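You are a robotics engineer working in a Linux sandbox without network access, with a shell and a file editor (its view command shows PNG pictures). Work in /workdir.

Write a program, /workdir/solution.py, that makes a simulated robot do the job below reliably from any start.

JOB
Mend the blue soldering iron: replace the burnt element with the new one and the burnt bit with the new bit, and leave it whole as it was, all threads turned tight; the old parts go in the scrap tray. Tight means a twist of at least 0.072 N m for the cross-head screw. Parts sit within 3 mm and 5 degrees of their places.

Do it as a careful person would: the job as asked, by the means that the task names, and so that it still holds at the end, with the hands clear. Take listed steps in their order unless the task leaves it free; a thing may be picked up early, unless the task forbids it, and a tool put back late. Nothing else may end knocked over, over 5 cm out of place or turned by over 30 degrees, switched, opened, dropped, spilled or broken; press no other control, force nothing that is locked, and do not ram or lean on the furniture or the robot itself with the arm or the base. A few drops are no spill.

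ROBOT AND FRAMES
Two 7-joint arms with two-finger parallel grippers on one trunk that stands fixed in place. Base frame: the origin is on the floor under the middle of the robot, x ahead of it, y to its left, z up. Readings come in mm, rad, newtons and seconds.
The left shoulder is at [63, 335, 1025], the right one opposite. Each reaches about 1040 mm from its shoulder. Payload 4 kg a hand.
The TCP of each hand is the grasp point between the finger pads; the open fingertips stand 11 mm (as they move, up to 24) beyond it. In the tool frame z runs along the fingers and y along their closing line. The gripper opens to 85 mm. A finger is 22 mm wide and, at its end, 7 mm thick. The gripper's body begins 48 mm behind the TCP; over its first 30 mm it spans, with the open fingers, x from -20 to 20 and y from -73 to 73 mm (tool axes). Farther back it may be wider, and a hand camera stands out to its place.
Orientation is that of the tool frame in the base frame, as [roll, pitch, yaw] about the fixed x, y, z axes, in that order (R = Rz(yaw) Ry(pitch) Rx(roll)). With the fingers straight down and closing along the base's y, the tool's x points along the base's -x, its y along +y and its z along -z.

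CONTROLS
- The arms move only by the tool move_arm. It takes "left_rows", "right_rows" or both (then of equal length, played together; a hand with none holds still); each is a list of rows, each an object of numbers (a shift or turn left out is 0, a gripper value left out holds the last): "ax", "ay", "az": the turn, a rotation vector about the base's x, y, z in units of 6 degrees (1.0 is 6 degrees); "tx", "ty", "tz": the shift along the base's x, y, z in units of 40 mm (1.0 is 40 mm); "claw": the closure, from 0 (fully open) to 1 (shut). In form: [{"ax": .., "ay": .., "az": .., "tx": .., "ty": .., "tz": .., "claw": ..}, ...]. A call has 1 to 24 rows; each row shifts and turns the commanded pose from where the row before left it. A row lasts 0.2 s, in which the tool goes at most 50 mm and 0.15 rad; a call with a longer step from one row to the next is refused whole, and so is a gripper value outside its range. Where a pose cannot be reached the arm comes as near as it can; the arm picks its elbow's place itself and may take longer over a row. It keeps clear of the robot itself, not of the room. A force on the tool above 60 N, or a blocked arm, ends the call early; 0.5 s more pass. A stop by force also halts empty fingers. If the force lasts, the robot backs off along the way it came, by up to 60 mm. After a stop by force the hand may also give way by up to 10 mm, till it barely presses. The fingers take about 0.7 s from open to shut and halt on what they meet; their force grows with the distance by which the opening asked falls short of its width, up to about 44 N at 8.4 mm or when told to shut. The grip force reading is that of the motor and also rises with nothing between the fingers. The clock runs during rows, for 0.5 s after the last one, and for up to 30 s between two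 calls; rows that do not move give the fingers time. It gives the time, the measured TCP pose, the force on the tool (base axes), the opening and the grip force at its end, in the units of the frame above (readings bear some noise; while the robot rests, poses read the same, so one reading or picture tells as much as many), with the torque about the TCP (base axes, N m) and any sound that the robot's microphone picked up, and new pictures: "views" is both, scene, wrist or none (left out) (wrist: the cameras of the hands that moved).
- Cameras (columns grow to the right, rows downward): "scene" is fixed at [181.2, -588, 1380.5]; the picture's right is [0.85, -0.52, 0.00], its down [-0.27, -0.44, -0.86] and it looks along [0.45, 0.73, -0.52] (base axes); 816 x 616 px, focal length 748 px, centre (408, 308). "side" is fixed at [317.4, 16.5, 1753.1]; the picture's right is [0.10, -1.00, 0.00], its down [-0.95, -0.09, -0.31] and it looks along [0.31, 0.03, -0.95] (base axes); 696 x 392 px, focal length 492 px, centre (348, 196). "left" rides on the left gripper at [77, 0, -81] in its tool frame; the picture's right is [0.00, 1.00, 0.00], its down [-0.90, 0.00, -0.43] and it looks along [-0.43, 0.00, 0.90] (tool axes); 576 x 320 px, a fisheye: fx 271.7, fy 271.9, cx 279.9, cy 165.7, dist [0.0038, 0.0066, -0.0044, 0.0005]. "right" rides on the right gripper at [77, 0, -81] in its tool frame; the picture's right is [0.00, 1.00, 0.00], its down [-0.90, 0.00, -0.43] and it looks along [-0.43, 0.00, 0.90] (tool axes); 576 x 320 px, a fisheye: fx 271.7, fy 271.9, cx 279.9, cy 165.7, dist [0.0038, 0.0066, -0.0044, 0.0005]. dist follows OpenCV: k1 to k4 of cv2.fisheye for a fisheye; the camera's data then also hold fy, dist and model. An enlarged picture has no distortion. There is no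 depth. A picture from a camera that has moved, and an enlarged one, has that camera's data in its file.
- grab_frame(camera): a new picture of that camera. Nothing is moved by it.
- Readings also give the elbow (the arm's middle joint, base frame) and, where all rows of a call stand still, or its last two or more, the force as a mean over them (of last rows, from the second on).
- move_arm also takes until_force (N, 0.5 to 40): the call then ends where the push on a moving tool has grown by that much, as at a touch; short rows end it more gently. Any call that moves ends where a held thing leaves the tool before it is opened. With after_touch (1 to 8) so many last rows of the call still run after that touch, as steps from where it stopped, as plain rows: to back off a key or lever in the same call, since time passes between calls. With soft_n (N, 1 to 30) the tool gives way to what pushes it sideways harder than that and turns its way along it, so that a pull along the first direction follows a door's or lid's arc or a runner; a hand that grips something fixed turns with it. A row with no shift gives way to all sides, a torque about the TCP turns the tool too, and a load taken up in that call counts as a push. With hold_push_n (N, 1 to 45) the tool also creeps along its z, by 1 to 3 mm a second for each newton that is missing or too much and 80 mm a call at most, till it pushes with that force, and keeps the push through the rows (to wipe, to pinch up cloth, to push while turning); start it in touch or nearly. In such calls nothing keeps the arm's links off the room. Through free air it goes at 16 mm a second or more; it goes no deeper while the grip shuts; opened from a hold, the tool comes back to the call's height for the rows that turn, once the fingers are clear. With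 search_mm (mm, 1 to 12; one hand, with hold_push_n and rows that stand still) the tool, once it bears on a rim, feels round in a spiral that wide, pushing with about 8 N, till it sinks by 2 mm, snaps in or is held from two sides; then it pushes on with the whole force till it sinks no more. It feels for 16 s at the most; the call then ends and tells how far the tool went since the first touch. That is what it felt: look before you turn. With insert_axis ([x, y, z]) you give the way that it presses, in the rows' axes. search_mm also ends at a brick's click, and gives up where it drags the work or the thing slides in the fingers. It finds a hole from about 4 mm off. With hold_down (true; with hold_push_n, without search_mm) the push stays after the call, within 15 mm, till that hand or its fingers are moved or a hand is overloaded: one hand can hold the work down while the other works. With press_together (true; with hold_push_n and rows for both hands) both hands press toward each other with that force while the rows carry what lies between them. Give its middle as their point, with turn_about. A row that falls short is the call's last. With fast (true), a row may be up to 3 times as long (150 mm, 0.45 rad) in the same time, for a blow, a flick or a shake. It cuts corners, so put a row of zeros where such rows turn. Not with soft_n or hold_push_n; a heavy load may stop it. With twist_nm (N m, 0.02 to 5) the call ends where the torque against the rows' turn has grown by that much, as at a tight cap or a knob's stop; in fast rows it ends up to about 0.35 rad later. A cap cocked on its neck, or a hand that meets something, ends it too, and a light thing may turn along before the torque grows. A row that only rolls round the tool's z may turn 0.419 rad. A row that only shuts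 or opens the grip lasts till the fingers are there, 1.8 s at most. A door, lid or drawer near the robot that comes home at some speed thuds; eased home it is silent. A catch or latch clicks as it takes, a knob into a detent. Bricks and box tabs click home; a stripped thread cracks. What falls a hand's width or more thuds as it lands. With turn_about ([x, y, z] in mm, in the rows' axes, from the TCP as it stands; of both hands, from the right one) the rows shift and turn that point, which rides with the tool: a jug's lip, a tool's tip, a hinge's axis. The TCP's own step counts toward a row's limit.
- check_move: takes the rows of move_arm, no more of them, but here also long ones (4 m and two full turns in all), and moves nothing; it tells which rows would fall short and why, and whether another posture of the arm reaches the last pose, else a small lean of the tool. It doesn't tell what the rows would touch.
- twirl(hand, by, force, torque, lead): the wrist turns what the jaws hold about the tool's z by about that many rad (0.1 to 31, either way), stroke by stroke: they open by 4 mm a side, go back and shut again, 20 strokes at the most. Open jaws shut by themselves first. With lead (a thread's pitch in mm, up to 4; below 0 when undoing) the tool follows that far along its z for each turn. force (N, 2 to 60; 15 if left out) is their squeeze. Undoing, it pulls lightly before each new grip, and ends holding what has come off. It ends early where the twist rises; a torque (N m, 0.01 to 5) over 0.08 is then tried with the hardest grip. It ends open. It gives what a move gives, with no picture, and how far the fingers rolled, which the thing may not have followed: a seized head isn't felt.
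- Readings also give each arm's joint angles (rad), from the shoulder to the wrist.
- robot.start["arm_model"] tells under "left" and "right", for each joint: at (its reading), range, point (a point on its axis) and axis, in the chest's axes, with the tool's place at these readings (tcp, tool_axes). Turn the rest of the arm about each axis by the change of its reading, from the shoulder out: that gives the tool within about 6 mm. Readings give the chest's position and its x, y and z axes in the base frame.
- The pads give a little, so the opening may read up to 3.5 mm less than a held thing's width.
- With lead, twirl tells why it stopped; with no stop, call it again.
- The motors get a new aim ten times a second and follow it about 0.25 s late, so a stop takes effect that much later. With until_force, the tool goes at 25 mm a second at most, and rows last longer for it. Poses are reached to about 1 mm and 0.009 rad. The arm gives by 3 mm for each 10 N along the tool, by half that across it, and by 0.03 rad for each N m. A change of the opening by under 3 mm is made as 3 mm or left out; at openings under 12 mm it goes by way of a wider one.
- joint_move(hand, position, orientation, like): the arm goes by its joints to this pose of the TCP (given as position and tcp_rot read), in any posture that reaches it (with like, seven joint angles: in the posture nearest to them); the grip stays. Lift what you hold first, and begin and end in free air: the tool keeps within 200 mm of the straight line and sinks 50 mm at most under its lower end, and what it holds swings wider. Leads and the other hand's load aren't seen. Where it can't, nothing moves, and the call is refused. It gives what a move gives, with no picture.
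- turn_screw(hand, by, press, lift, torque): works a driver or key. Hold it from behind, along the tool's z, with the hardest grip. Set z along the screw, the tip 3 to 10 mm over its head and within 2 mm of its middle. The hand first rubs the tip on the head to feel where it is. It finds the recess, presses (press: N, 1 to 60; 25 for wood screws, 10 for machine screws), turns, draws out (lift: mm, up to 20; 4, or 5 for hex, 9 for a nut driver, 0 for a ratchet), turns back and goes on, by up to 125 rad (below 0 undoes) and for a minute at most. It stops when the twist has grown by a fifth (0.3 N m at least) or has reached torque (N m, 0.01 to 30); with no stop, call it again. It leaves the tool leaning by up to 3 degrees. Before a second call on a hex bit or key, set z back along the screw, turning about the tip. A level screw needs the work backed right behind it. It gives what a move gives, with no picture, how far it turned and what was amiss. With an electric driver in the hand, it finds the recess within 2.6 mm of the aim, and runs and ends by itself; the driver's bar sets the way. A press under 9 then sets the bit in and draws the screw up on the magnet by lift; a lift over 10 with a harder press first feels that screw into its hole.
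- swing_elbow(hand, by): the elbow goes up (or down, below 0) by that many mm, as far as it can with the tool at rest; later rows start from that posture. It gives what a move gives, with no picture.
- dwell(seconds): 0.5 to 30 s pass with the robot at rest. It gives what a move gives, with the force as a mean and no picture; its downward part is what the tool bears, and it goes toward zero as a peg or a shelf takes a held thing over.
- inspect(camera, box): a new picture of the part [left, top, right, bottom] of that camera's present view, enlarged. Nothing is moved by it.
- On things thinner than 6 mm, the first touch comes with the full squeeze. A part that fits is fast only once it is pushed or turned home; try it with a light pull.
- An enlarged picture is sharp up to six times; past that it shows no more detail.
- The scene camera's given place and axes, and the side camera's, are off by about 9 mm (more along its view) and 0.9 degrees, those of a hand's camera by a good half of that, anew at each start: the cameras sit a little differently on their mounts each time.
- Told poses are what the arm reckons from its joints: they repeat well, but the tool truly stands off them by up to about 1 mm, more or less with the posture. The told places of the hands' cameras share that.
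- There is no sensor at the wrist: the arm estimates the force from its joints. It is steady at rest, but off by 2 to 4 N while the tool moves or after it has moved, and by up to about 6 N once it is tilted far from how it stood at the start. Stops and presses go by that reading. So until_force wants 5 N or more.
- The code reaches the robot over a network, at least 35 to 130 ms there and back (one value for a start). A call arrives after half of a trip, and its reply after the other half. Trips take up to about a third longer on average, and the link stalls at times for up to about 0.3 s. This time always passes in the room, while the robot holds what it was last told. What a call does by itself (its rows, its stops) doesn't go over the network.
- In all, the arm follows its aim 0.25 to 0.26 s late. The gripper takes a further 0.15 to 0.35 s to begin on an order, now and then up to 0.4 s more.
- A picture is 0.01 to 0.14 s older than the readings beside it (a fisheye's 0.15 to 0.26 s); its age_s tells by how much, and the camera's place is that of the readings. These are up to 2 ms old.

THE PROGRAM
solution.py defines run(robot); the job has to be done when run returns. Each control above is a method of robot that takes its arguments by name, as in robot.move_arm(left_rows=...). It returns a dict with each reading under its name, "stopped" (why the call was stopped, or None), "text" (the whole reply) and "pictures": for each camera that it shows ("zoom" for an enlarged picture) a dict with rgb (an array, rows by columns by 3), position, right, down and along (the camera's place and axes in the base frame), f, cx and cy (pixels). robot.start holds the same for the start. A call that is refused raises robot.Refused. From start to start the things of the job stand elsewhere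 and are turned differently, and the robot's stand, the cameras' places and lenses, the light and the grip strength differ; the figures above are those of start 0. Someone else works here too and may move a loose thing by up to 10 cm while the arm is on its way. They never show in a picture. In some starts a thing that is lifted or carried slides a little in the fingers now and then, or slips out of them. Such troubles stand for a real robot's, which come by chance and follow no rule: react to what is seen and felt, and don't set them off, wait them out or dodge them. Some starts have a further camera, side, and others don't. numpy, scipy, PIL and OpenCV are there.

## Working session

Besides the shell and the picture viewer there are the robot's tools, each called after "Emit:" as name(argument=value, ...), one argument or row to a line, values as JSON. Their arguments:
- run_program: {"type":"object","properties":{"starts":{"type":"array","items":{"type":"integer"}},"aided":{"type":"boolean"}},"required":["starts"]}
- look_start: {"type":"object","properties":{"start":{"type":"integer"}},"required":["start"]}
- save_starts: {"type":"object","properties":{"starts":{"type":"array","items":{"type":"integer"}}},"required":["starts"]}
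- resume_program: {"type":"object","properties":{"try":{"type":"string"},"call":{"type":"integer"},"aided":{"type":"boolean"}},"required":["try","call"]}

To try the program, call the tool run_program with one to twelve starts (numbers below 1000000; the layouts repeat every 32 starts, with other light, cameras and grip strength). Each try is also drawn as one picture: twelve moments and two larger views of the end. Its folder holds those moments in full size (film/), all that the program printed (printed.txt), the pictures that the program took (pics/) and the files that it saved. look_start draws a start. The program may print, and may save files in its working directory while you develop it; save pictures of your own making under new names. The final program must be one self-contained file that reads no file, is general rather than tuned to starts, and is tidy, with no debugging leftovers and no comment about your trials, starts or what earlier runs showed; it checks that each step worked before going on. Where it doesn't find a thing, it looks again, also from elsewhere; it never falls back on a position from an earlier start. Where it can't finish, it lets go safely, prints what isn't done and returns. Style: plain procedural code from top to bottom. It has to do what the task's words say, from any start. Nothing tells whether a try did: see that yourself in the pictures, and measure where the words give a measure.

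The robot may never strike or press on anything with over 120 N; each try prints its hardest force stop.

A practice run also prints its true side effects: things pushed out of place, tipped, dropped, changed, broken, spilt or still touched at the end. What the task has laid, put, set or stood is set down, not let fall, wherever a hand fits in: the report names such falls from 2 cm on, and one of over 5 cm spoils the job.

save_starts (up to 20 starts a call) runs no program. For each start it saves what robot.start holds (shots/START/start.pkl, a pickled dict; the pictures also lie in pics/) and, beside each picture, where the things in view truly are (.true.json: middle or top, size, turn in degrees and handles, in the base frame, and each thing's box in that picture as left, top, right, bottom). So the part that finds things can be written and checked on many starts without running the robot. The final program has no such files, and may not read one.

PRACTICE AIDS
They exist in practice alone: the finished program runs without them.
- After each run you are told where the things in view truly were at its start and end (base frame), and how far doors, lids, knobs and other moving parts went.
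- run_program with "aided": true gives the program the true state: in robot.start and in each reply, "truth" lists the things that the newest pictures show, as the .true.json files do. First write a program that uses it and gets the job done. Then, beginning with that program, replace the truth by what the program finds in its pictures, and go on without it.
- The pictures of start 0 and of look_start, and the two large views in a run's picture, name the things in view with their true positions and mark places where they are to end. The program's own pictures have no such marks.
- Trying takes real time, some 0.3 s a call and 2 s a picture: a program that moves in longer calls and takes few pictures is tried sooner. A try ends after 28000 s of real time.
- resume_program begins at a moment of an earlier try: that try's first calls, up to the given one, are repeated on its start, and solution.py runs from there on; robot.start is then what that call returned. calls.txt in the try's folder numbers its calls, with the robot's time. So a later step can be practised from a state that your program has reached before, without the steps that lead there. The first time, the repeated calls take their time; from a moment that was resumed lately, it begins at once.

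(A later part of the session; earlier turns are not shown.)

View /workdir/runs/058_start1027/film.png

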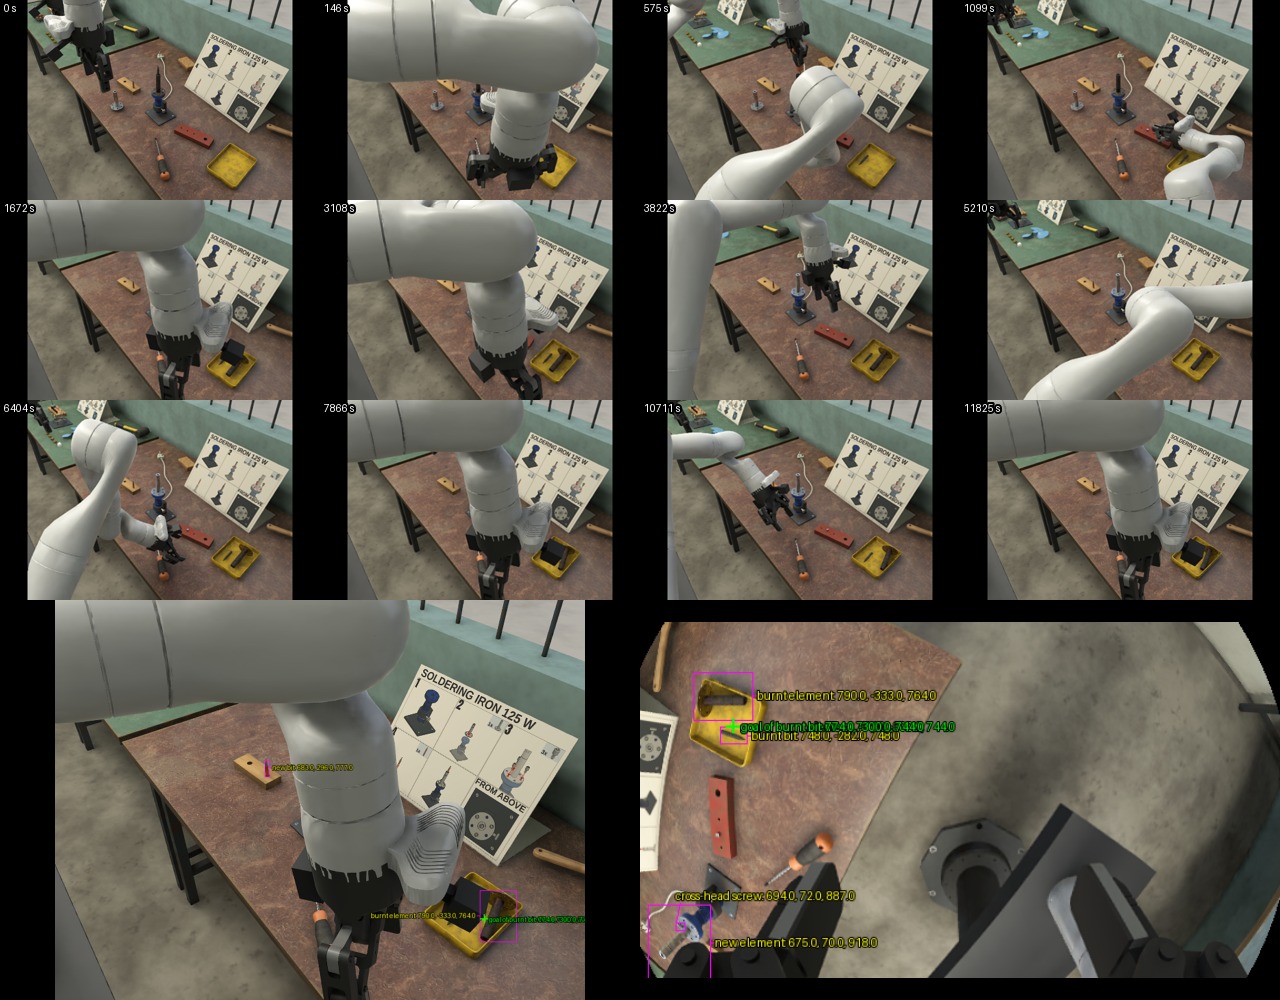

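```bash
cd /workdir && cat src/p1.py src/p6.py
```

```text
"""Mend the soldering iron: change its element and its bit.

Lengths are in mm. A pose is a pair (position, rotation matrix). The frame of a
round part has its origin at the part's foot and its z along the part's axis.
"""
import contextlib
import functools
import itertools
import time

import cv2
import numpy as np
from scipy.ndimage import maximum_filter1d
from scipy.optimize import least_squares
from scipy.spatial.transform import Rotation

X, Y, UP = np.eye(3)
HANDS = ("left", "right")
SIDE = {"left": 1, "right": -1}
BENCH_EDGE = 400        # x of the front edge

# Besides these, state holds the robot, its last reading, its arms' models, the cameras' mounts and the bench's height.
state = {"vain hunts": 0, "dice": np.random.default_rng(0)}
things = {}     # name -> pose in the base frame, as last seen or set down
hosts = {}      # name -> the thing that it sits on or in
held = {}       # hand -> (name, pose in the tool frame)
homes = {}      # name -> the pose that it was first taken from
stations = []   # views of the bench as it was at first
vain_grips = []     # places where the fingers shut on nothing


class Failed(Exception):
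    """A step did not work."""


class NoWay(Failed):
    """An arm cannot get to a place."""


class Dropped(Failed):
    """A thing has left the fingers; the arguments are its name and the place."""


def kind_of(name):
    return name.split()[-1]


def other_hand(hand):
    return HANDS[hand == "left"]


# ---------------------------------------------------------------- geometry

def unit(v):
    return v / np.linalg.norm(v, axis=-1, keepdims=True)


def turn(vector):
    return Rotation.from_rotvec(vector).as_matrix()


def turn_between(a, b):
    return Rotation.from_matrix(b @ np.swapaxes(a, -1, -2)).as_rotvec()


def about(axis, degrees):
    return turn(axis * np.radians(degrees))


def heading(degrees):
    return about(UP, degrees) @ X


def bearing(v):
    return np.degrees(np.arctan2(v[1], v[0]))


def join(a, b):
    return a[0] + a[1] @ b[0], a[1] @ b[1]


def invert(a):
    return -a[1].T @ a[0], a[1].T


def place(frame, points):
    return np.asarray(points, float) @ frame[1].T + frame[0]


def shifted(frame, shift):
    return frame[0] + shift, frame[1]


def backed(tool, distance):
    return shifted(tool, -distance * tool[1][:, 2])


def spun(frame, degrees):
    return frame[0], frame[1] @ about(UP, degrees)


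def close(a, b, distance, degrees):
    return np.linalg.norm(a[0] - b[0]) < distance and np.linalg.norm(turn_between(a[1], b[1])) < np.radians(degrees)


def stands(frame):
    return frame[1][2, 2] > 0.7


def lies(frame):
    return abs(frame[1][2, 2]) < 0.7


def tool_axes(side, tilt):
    """The tool leans by tilt from straight down, its wrist toward the bearing side, its camera on top."""
    return about(UP, side) @ about(Y, tilt + 180)


# ---------------------------------------------------------------- readings and plain moves

def call(name, **args):
    reply = getattr(state["robot"], name)(**args)
    if "left_position" in reply:
        state["now"] = reply
    return reply


def reading(hand, name):
    return np.array(state["now"][hand + "_" + name], float)


def pose(hand):
    return reading(hand, "position"), Rotation.from_euler("xyz", reading(hand, "tcp_rot")).as_matrix()


def width(hand):
    return float(reading(hand, "gripper_width"))


def fingertip(opening):
    """How far the fingertips stand beyond the TCP."""
    return np.sqrt(57.5 ** 2 - (opening / 2 - 5.7) ** 2) - 33


def row(shift=(0, 0, 0), spin=(0, 0, 0)):
    values = np.r_[np.asarray(shift) / 40, np.degrees(spin) / 6]
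    return dict(zip(("tx", "ty", "tz", "ax", "ay", "az"), values.tolist()))


def check_grip(hand, stopped=None):
    if hand in held and "left the tool" in (stopped or ""):
        set_fingers(hand, 0)
    if hand in held and width(hand) < 3:
        name, grasp = held.pop(hand)
        raise Dropped(name, join(pose(hand), grasp)[0])


def play(hand, rows, **how):
    """Run rows; tell why they were stopped, if they were."""
    for first in range(0, len(rows), 24):
        stopped = call("move_arm", **{hand + "_rows": rows[first:first + 24]}, **how)["stopped"]
        check_grip(hand, stopped)
        if stopped:
            return stopped
    return None


def shift_by(hand, shift, step=30, **how):
    count = int(np.linalg.norm(shift) / step) + 1
    return play(hand, [row(np.asarray(shift) / count)] * count, **how)


def move_to(hand, goal, step=30, **how):
    start = pose(hand)
    shift, spin = goal[0] - start[0], turn_between(start[1], goal[1])
    count = int(max(np.linalg.norm(shift) / step, np.linalg.norm(spin) / 0.14)) + 1
    return play(hand, [row(shift / count, spin / count)] * count, **how)


def settle(hand, point, goal, within=0.5, tries=4):
    """Nudge the tool until a point of the tool frame is at the goal."""
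    for _ in range(tries):
        miss = goal - place(pose(hand), point)
        if np.linalg.norm(miss) < within:
            break
        shift_by(hand, 0.85 * miss)


def set_fingers(hand, opening):
    call("move_arm", **{hand + "_rows": [{"claw": float(np.clip(1 - opening / 85, 0, 1))}]})


# ---------------------------------------------------------------- the arm's model

def chain(hand, angles):
    """Tool poses, joint points and joint axes for many sets of joint angles."""
    model = state["arms"][hand]
    axes = np.tile(np.array(state["now"]["chest axes"]).T, (len(angles), 1, 1))
    origin = np.tile(state["now"]["chest position"], (len(angles), 1))
    points, hinges = [], []
    for k in range(7):
        point, hinge = np.array(model["point"][k]), unit(np.array(model["axis"][k]))
        points.append(axes @ point + origin)
        hinges.append(axes @ hinge)
        axes = axes @ turn(np.outer(angles[:, k] - model["at"][k], hinge))
        origin = points[-1] - axes @ point
    return (axes @ model["tcp"] + origin, axes @ np.array(model["tool_axes"]).T,
            np.stack(points, 1), np.stack(hinges, 1))


def solve_joints(hand, angles, position, axes, rounds):
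    """Damped inverse kinematics; gives the angles, the miss in mm and the nearness to a singular posture."""
    low, high = np.array(state["arms"][hand]["range"]).T
    for _ in range(rounds):
        at, facing, points, hinges = chain(hand, angles)
        miss = np.hstack([(position - at) / 300, turn_between(facing, axes)])
        rates = np.concatenate([np.cross(hinges, at[:, None] - points) / 300, hinges], 2)
        gram = np.swapaxes(rates, 1, 2) @ rates
        step = (rates @ np.linalg.solve(gram + 1e-3 * np.eye(6), miss[..., None]))[..., 0]
        step /= np.maximum(1, np.abs(step).max(1, keepdims=True) / 0.5)
        angles = np.clip(angles + step, low + 0.06, high - 0.06)
    return angles, 300 * np.linalg.norm(miss, axis=1), np.sqrt(np.abs(np.linalg.eigvalsh(gram)[:, 0]))


def arm_balls(hand, angles, opening):
    """Balls that cover the hand, the gap between its fingers and the forearm: their middles and radii."""
    at, facing, points, _ = chain(hand, angles)
    tip, half = fingertip(opening), opening / 2
    balls = [(77, 0, -100, 25), (50, 0, -125, 25), (0, 0, -70, 25)]
    balls += [(0, 0, z, 40) for z in (-120, -155, -195, -235, -275)] + [(0, 0, -310, 58)]
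    for s in (-1, 1):
        balls += [(-43, 9 * s, -92, 12), (-43, 9 * s, -110, 12), (56, 27 * s, -154, 22)]
        balls += [(x, s * (half + y), tip - z, 0) for x in (-11, 11) for y, z in ((0, 2), (7, 2), (10, 18), (16, 38))]
        balls += [(x, s * half * share, tip - 2, 0) for x in (-11, 11) for share in (0.2, 0.5, 0.75)]
        balls += [(0, s * (half + 12), tip - 55, 17), (0, s * (half / 3 + 40), -63, 21)]
    balls = np.array(balls)
    middles = at[:, None] + balls[:, :3] @ np.swapaxes(facing, 1, 2)
    forearm = [points[:, 5] + (points[:, 3] - points[:, 5]) * f for f in (0.2, 0.4, 0.6, 0.8, 1)]
    return np.concatenate([middles, np.stack(forearm, 1)], 1), np.r_[balls[:, 3], [55] * 5]


def gaps(middles, radii, skip=(), bench=True):
    """The room that each ball has from the bench and from the known things on it."""
    room = middles[..., 2] - (state["bench"] if bench else 0)
    for name, frame in things.items():
        if name in skip:
            continue
        for a, b, radius, top in BULK[kind_of(name)]:
            a, b = place(frame, [a, b])
            run = (b - a)[:2]
            off = middles[..., :2] - a[:2]
            off = off - np.clip(off @ run / (run @ run + 1e-9), 0, 1)[..., None] * run
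            out, over = np.linalg.norm(off, axis=-1) - radius, middles[..., 2] - max(a[2], b[2]) - top
            room = np.minimum(room, np.hypot(np.maximum(out, 0), np.maximum(over, 0))
                              + np.minimum(np.maximum(out, over), 0))
    return room - radii


def load_balls(hand, angles):
    """Balls that cover what the hand holds, even if it has swung a little between the fingers."""
    if hand not in held:
        return np.empty((len(angles), 0, 3)), np.empty(0)
    name, grasp = held[hand]
    at, facing, _, _ = chain(hand, angles)
    balls = np.array([(*end, radius) for a, b, radius, _ in BULK[kind_of(name)] for end in np.linspace(a, b, 5)])
    middles = place(grasp, balls[:, :3])
    return at[:, None] + middles @ np.swapaxes(facing, 1, 2), balls[:, 3] + 0.1 * np.linalg.norm(middles, axis=1)


def clearance(hand, angles, opening, skip=(), loaded=False):
    """The least room of the arm, and if loaded of what it holds, in each posture."""
    middles, radii = arm_balls(hand, angles, opening)
    room = (gaps(middles, radii, skip) - np.minimum(radii, 30) / 3).min(1)
    middles, radii = middles[:, radii > 20], radii[radii > 20]
    if loaded and hand in held:
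        load = load_balls(hand, angles)
        room = np.minimum(room, gaps(*load, skip).min(1))
        middles, radii = np.concatenate([middles, load[0]], 1), np.r_[radii, load[1]]
    other = other_hand(hand)
    posture = reading(other, "joint angles")[None]
    for theirs, their_radii in (arm_balls(other, posture, width(other)), load_balls(other, posture)):
        apart = np.linalg.norm(middles[:, :, None] - theirs[0], axis=-1) - radii[:, None] - their_radii
        room = np.minimum(room, apart.min((1, 2), initial=1e3) - 10)
    return room


def over_trunk(hand, angles):
    """How far the elbow or the wrist comes over the trunk, where the arm refuses to go."""
    return np.maximum(415 - np.linalg.norm(chain(hand, angles)[2][:, 3:, :2] - (-300, 0), axis=2).min(1), 0)


def rate_routes(hand, routes, opening, skip=(), near=None):
    """For each route, a list of tool poses: its cost and the best posture to begin it in.

    Postures like the present one, or like near, are preferred; the more so for carrying a load between them.
    """
    weight = 0.8 if hand in held or near is not None else 0.3
    here = reading(hand, "joint angles") if near is None else near
    seeds = [here] + [[here[0] / 2, 0.6, 0, 1.5, roll, pitch, spin]
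                      for roll, pitch in ((0, 1), (0, -0.6), (1.5, 1), (-1.5, 1)) for spin in (-2, 0, 2)]
    positions = np.repeat([[p for p, _ in route] for route in routes], len(seeds), 0)
    axes = np.repeat([[a for _, a in route] for route in routes], len(seeds), 0)
    low, high = np.array(state["arms"][hand]["range"]).T
    first = angles = solve_joints(hand, np.tile(seeds, (len(routes), 1)), positions[:, 0], axes[:, 0], 20)[0]
    worst = np.zeros(len(angles))
    for k in range(positions.shape[1]):
        angles, miss, ease = solve_joints(hand, angles, positions[:, k], axes[:, k], 5)
        margin = np.minimum(angles - low, high - angles).min(1)
        room = clearance(hand, angles, opening, skip)
        worst = np.maximum(worst, 10 * np.maximum(miss - 0.5, 0) + 20 * np.maximum(0.3 - margin, 0)
                           + 60 * np.maximum(0.12 - ease, 0) + 10 * np.maximum(0.5 - room, 0)
                           + 0.15 * np.maximum(12 - room, 0) + np.maximum(np.abs(angles[:, 2]) - 0.8, 0)
                           + 0.12 * over_trunk(hand, angles))
    cost = (worst + weight * np.abs(first - here).max(1)).reshape(len(routes), -1)
    return cost.min(1), first.reshape(len(routes), -1, 7)[np.arange(len(routes)), cost.argmin(1)]


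def ways_between(hand, ends, attempt):
    """Ways from one posture to another, as lists of postures: the direct one, raised ones, then random ones."""
    if attempt < 2:
        yield ends
    dice, line = np.random.default_rng(attempt), chain(hand, ends)[0]
    over_ends = line[:, 2].max() - state["bench"] + 20
    raised = [(height, 0) for height in sorted((100, 160, 220, 290, over_ends))] + [(290, 80), (360, 60), (360, 160)]
    detours = [(count, height, back, straight, 0) for height, back in raised[2 * max(attempt - 1, 0):]
               for count, straight in ((2, 0), (4, 0), (5, 1))]
    detours += [(4 + k % 2, *dice.uniform((150, -60, 0), (400, 180, 1)), 0.25) for k in range(80)]
    for count, height, back, straight, scatter in detours:
        knots = (np.linspace(*ends, count)
                 + scatter * dice.normal(size=(count, 7)) * np.r_[0.3, [1] * (count - 2), 0.3][:, None])
        at, facing, points, _ = chain(hand, knots)
        at += straight * (np.linspace(*line, count) - at)
        at += back * unit((points[:, 1] - at) * (1, 1, 0))
        at[:, 2] = np.maximum(at[:, 2], state["bench"] + height)
        yield np.vstack([ends[0], solve_joints(hand, knots, at, facing, 10)[0], ends[1]])


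def stray(points):
    """How far a way leads out of the bench's middle, or high over it; loads are carried low and clear of the edges."""
    low = np.min([points[0], points[-1], (BENCH_EDGE + 90, -380, 0)], 0)
    high = np.max([points[0], points[-1], (750, 380, state["bench"] + 220)], 0)
    return np.linalg.norm((points - np.clip(points, low, high)) * (1, 1, 0.2), axis=1).max()


def plan_way(hand, goal, attempt):
    """Postures up to the goal on the first way that has enough room; near its ends less will do."""
    ends = np.array([reading(hand, "joint angles"), goal])
    end_rooms = clearance(hand, ends, width(hand), loaded=True) - 2
    best = -np.inf, -np.inf, None
    for way in ways_between(hand, ends, attempt):
        postures = np.vstack([np.linspace(a, b, 25) for a, b in zip(way, way[1:])])
        points, rooms = chain(hand, postures)[0], clearance(hand, postures, width(hand), loaded=True)
        wanted = (end_rooms + 0.2 * np.linalg.norm(points[:, None] - points[[0, -1]], axis=2)).min(1)
        merit = min((rooms - np.minimum(wanted, 25)).min(), 0) - (hand in held) * max(stray(points) - 15, 0) / 30
        merit -= max(over_trunk(hand, postures).max() - over_trunk(hand, ends).max() - 10, 0) / 20
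        best = max(best, (merit, rooms.min(), way), key=lambda each: each[0])
        if merit == 0:
            break
    _, room, way = best
    if room < min(*end_rooms, 3):
        return []
    stride = (0.7 if hand in held else 1) / (1 + attempt % 2)       # only short steps keep to the planned way
    return [angles for a, b in zip(way, way[1:])
            for angles in np.linspace(a, b, int(np.ceil(np.abs(b - a).max() / stride - 0.005)) + 1)[1:]]


def joint_step(hand, angles):
    """Go by the joints to a posture nearby; tell whether the arm got there."""
    at, facing, _, _ = chain(hand, angles[None])
    try:
        stopped = call("joint_move", hand=hand, position=at[0].tolist(), like=angles.tolist(),
                       orientation=Rotation.from_matrix(facing[0]).as_euler("xyz").tolist())["stopped"]
    except state["robot"].Refused:
        return False
    check_grip(hand, stopped)
    return not stopped


def travel(hand, goal):
    """Go to a posture, on another way if need be; tell whether the arm got there."""
    for attempt in range(5):
        if np.abs(reading(hand, "joint angles") - goal).max() < 0.005:
            return True
        way = plan_way(hand, goal, attempt)
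        if way and all(joint_step(hand, angles) for angles in way):
            return True
    return False


def begin_route(hand, routes, opening, skip=(), extra=0, near=None, limit=12):
    """Choose the best of the routes, go to its first pose and give its number."""
    costs, postures = rate_routes(hand, routes, opening, skip, near)
    for best in np.argsort(costs + extra)[:3]:
        if costs[best] < limit and travel(hand, postures[best]):
            return best
    raise NoWay("the %s hand finds no way to get there" % hand)


def park(hand):
    if np.linalg.norm(pose(hand)[0] - (380, 430 * SIDE[hand], state["bench"] + 380)) < 20:
        return
    begin_route(hand, [[(np.array([380, 430 * SIDE[hand], state["bench"] + 380]), tool_axes(side, 10))]
                       for side in (120, 180, 240)], width(hand))


# ---------------------------------------------------------------- finding the things

SCREWS = {"first screw": 180, "second screw": 300, "third screw": 60}       # their bearings on the iron
# Feet of the parts in their hosts' frames; the iron's origin is the middle of the flange's top.
ELEMENT_SEAT, BIT_SEAT, SPARE_BIT_SEAT = (0, 0, -12.5), (0, 0, 64), (45, 0, 6)
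TIGHT, LOOSE = -9.5, -4.5
LEAFLET_GAP = 225       # the leaflet leans at least so far behind the iron
WORK_AREA = (620, 0), (215, 520)
OVERVIEWS = ((600, 250, 1100, 170, 5), (500, 230, 1080, 170, 30), (470, 70, 1120, 180, 25), (580, 330, 1080, 90, 25),
             (560, 260, 1090, 20, 0))


def upright(point):
    return np.array(point, float), np.eye(3)


def screw_seat(name, height):
    return upright(22 * heading(SCREWS[name]) + height * UP)


def put_on(name, host, seat):
    things[name], hosts[name] = join(things[host], seat), host


def group(name):
    """The names of a thing's host and of all that sits on it, the host first."""
    host = hosts.get(name, name)
    return [host] + [guest for guest in things if hosts.get(guest) == host]


def parts_of(names):
    return [(kind_of(name), things[name]) for name in names]


def middle_of(name):
    return place(things[name], SHAPES[kind_of(name)]["spot"])


def move_group(names, frame):
    things.update(zip(names, [own for _, own in carried(parts_of(names), frame)]))


def overviews(hand, askew=0):
    views = []
    park(other_hand(hand))
    for x, y, z, side, tilt in OVERVIEWS:
        tool = np.array([x, y * SIDE[hand], z], float), tool_axes(side * SIDE[hand] + askew, tilt)
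        begin_route(hand, [[tool]], width(hand))
        views.append(snap(hand, (120, 0, 440, 320)))
    park(hand)
    return views


def survey():
    """Calibrate both cameras and find all the things of the job."""
    views, heights = [], []
    for hand in HANDS:
        own = overviews(hand)
        pad_views = [snap(hand, (130, 180, 430, 320))]
        set_fingers(hand, 8)
        pad_views.append(snap(hand, (230, 180, 330, 280)))
        set_fingers(hand, 85)
        heights.append(calibrate(hand, own, pad_views))
        views += own
    state["bench"], stations[:] = np.mean(heights), views
    guests = {"iron": {"old element": upright(ELEMENT_SEAT), "old bit": upright(BIT_SEAT),
                       **{name: screw_seat(name, TIGHT) for name in SCREWS}},
              "spares": {"new bit": upright(SPARE_BIT_SEAT)}}
    for name in ("iron", "tray", "rack", "spares", "driver", "new element"):
        parts = [(kind_of(name), upright((0, 0, 0)))]
        parts += [(kind_of(guest), seat) for guest, seat in guests.get(name, {}).items()]
        frame, quality = search(views, parts, *WORK_AREA)
        if quality < 0.5:
            views += overviews("left", 25) + overviews("right", 25)
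            frame, quality = search(views, parts, *WORK_AREA)
        if quality < 0.45:
            raise Failed("the %s was not found" % name)
        things[name] = frame
        for guest, seat in guests.get(name, {}).items():
            put_on(guest, name, seat)
    things["leaflet"] = upright((*things["iron"][0][:2] + (LEAFLET_GAP, 0), state["bench"]))
    record_bench()


def record_bench():
    """Take closer views of the bench and of the iron's stand; a dropped part is found by what changes in them."""
    state["first places"] = dict(things)
    for hand in HANDS:
        for spot in (500, 400), (730, 400), (730, 170), (500, 170):
            stations.extend(look_over(hand, np.multiply(spot, (1, SIDE[hand])), 240, 250, [25]))
        for side in (70 * SIDE[hand], 145 * SIDE[hand]):
            stations.extend(look_over(hand, things["iron"][0][:2] + 35 * heading(side)[:2], 200, 250, [55], side))


def iron_is_bare(view):
    """Whether the iron shows its blue top, with no element on it."""
    points = place(things["iron"], [18 * heading(degrees) for degrees in range(0, 360, 15)])
    return rate_colour([view], points, "blue", 1).sum() > 0


def hole_shows(view, name):
    """Whether the iron's blue shows through a screw's hole in the flange; steel on steel is harder to make out."""
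    mouth = place(things["iron"], screw_seat(name, 0)[0])
    points = mouth + np.outer((0, 0.8, 1.6), unit((camera(view)[0] - mouth) * (1, 1, 0)))
    rgb = sample(blurred(view, 2), project(view, points)) + 5
    return (rgb[:, 2] / rgb[:, 0]).max() > 1.5


def sight(hand, name, rise=0):
    """Measure where a thing's host stands now; gives the view if it was seen. On the iron it looks so high up."""
    names = group(name)
    parts, shape = parts_of(names), SHAPES[kind_of(names[0])]
    enough = 0.38 if lies(things[names[0]]) else 0.45
    middle = middle_of(names[0])
    if names[0] == "iron":
        view = look(hand, middle + (10 + rise / 2) * UP, 45 + 0.6 * rise)
        frame, quality = refine([view], parts[:1] if iron_is_bare(view) else parts, (2, 2, 2, 0, 0, 0.7))
    else:
        small, lean = parts[0][0] in SMALL, 2 * (parts[0][1][1][2, 2] < 0.9)
        view = look(hand, middle, shape["size"] + (30 if small else 70))
        near = refine_loose([view], parts, (2, 2, 2, lean, lean, 10 if "profile" in shape else 2))
        far = search([view], parts, middle[:2], [7 if small else 110] * 2)
        frame, quality = far if far[1] > near[1] + 0.05 else near
        if shape is SHAPES["element"] and quality > enough:
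            frame = refine([view], carried(parts, frame), (0, 0, 0, 0, 0, 30))[0]
        if "edges" in shape and names != ["rack"] and frame[1][:, 0] @ parts[0][1][1][:, 0] < 0:
            frame, quality = refine([view], carried(parts, spun(frame, 180)), (1, 1, 1, 0, 0, 1))
    if quality < enough:
        return None
    move_group(names, frame)
    return view


def seen_at(view, name):
    """Whether a part is seen where it should sit on its host; its pose is brought up to date."""
    kind, host = kind_of(name), hosts[name]
    if host == "iron" and (iron_is_bare(view) or kind == "screw" and hole_shows(view, name)):
        return False
    frame, quality = refine([view], parts_of([name]), (0.7, 0.7, 1.5, 0.7, 0.7, 2 if kind == "element" else 0))
    if quality < 0.5 and kind in SMALL:     # it has play in its hole: to shift in the rack, elsewhere to lean
        far = refine([view], parts_of([name]), (1.5, 1.5, 1, 0.7, 0.7, 0) if host == "rack" else (1, 1, 1, 3, 3, 0))
        frame, quality = far if far[1] > quality + 0.05 else (frame, quality)
    seen = quality > (0.2 if kind == "screw" else 0.3)
    if seen:
        things[name] = frame
    return seen


def seen_from_above(hand, name):
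    """Whether a part that was not made out from the side sits on its block after all."""
    for tilt in (50, 25):
        views = look_over(hand, things[name][0][:2], 200, SHAPES[kind_of(name)]["size"] + 30, [tilt])
        if views and sight(hand, name) and seen_at(views[0], name):
            return True
    return False


def confirm(hand, name, rise=0):
    """Look for a thing where it should be, also from higher up; tell whether it was seen, else find it anew."""
    for attempt in range(3):
        if attempt:
            shift_by(hand, 30 * UP - 15 * pose(hand)[1][:, 2], step=10, until_force=10)
        view = sight(hand, name, rise)
        if name not in hosts and kind_of(name) in SMALL:
            return True     # it was found from other sides, and the grip will tell
        if view and (name not in hosts or seen_at(view, name)):
            return True
    lost = name if view else group(name)[0]
    if lost == "iron":
        raise Failed("the iron is not seen")
    if hosts.get(lost) in (None, "iron") or not seen_from_above(hand, lost):
        hunt(lost, things[lost][0])
    return False


def look_over(hand, spot, height, reach, tilts, toward=180):
    """Views of all within reach of a spot on the bench, with the wrist toward a bearing, if there is room."""
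    target, views = np.array([*spot, state["bench"]]), []
    asides, rises = np.array(list(itertools.product(range(-165, 180, 15), (0, 60, 130)))).T
    park(other_hand(hand))
    for tilt in tilts:
        routes = [[backed((target, tool_axes(toward + aside, tilt)), height + rise)]
                  for aside, rise in zip(asides, rises)]
        eyes = np.array([place(tool, MOUNT[0]) for tool, in routes])
        hidden = np.min([gaps(target + share * (eyes - target), 0) for share in np.linspace(0.3, 0.8, 11)], 0) < 5
        with contextlib.suppress(NoWay):
            begin_route(hand, routes, width(hand), extra=np.abs(asides) / 25 + rises / 60 + 3 * hidden)
            if hand not in held and width(hand) < 80:
                set_fingers(hand, 85)
            views.append(look(hand, target, reach))
    return views


def suspects(shape, place_lost):
    """Look again from the stations, the nearest first; gives the middle, the reach and the view of each new patch."""
    def distance(view):
        return np.linalg.norm(on_level(view, view["centre"], state["bench"])[:2] - place_lost[:2]) + camera(view)[0][2]

    for station in sorted(stations, key=distance):
        hand, patches = station["hand"], []
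        park(other_hand(hand))
        if not travel(hand, station["posture"]) or move_to(hand, station["tool"], until_force=10):
            continue
        if hand not in held and width(hand) < 80:
            set_fingers(hand, 85)
        view = snap(hand, station["box"])
        view["changes"] = changes(station, view)
        count, labels = cv2.connectedComponents(cv2.dilate(view["changes"], np.ones((9, 9))))
        for label in range(1, count):
            points = on_level(view, np.argwhere(labels * view["changes"] == label)[:, ::-1], state["bench"] + 5)[:, :2]
            low, high = points.min(0), points.max(0)
            area = len(points) * (np.linalg.norm(camera(view)[0] - (*low, state["bench"])) / view["f"]) ** 2
            if area > shape["size"] ** 2 / 25 and (np.abs(low + high) / 2 < (980, 640)).all():
                patches.append(((low + high) / 2, np.minimum((high - low) / 2 + 4 * shape["grain"], 130), view))
        yield from sorted(patches, key=lambda patch: np.linalg.norm(patch[0] - place_lost[:2]))


def over_tray(points):
    return (np.abs(place(invert(things["tray"]), points)[..., :2]) < (79, 59)).all()


def sightings(name, parts, place_lost):
    """Search all that is new on the bench, last the scrap and the place where the thing was; gives each finding."""
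    kind, shape, passed, last = parts[0][0], SHAPES[parts[0][0]], [], []
    tilts = ((25, 55), (10, 45), (35, 62))[state["vain hunts"] % 3]

    def examine(middle, reach, clue):
        views = next((views for other, size, views in passed
                      if (np.abs(middle - other) + reach < size + 12).all()), None)
        if not views:
            toward = bearing(camera(clue)[0][:2] - middle - (30, 0)) if clue else 180
            views = look_over(HANDS[bool(middle[1] < 0)], middle, 170 if kind in SMALL else 270,
                              reach.max() + shape["size"], tilts, toward)
            passed.append((middle, reach, views))
        return search(views, parts, middle, reach, clue if kind in SMALL else None) if views else (None, 0)

    for patch in suspects(shape, place_lost):
        if "tray" not in things or not over_tray((*patch[0], 0)):
            yield examine(*patch)
        elif not name.startswith("new"):
            last.append(patch)
    for patch in last + [(place_lost[:2], np.array([110, 110]), None)] * (kind not in SMALL):
        yield examine(*patch)


def hunt(name, place_lost=(*WORK_AREA[0], 0)):
    """Find a thing anywhere on the bench."""
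    names = [name] if name in hosts else group(name)
    likely, sure = (0.3, 0.5) if kind_of(name) in SMALL else (0.38, 0.44)
    best = None, likely
    last_known = {each: things.pop(each) for each in names if each in things}
    parts = [(kind_of(each), last_known.get(each, upright(place_lost))) for each in names]
    try:
        for frame, quality in sightings(name, parts, place_lost):
            # Where grip after grip has been in vain, something else only looks like the thing.
            misses = sum(np.linalg.norm((frame[0] - spot)[:2]) < 20 for spot in vain_grips) if frame else 0
            best = max(best, (frame, likely + (quality - likely) / max(misses, 1) ** 2), key=lambda each: each[1])
            if best[1] > sure:
                break
    finally:
        things.update(last_known)
    state["vain hunts"] += best[1] <= sure      # the next one looks from other sides
    if best[0] is None:
        raise Failed("the %s was not found again" % name)
    hosts.pop(name, None)
    things.update(zip(names, [own for _, own in carried(parts, best[0])]))
    beyond = np.clip(middle_of(name)[0] + 14 - things["leaflet"][0][0], 0, 50)
    things["leaflet"] = shifted(things["leaflet"], beyond * X)      # it cannot stand where the thing lies
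    for hand in HANDS:
        park(hand)
```

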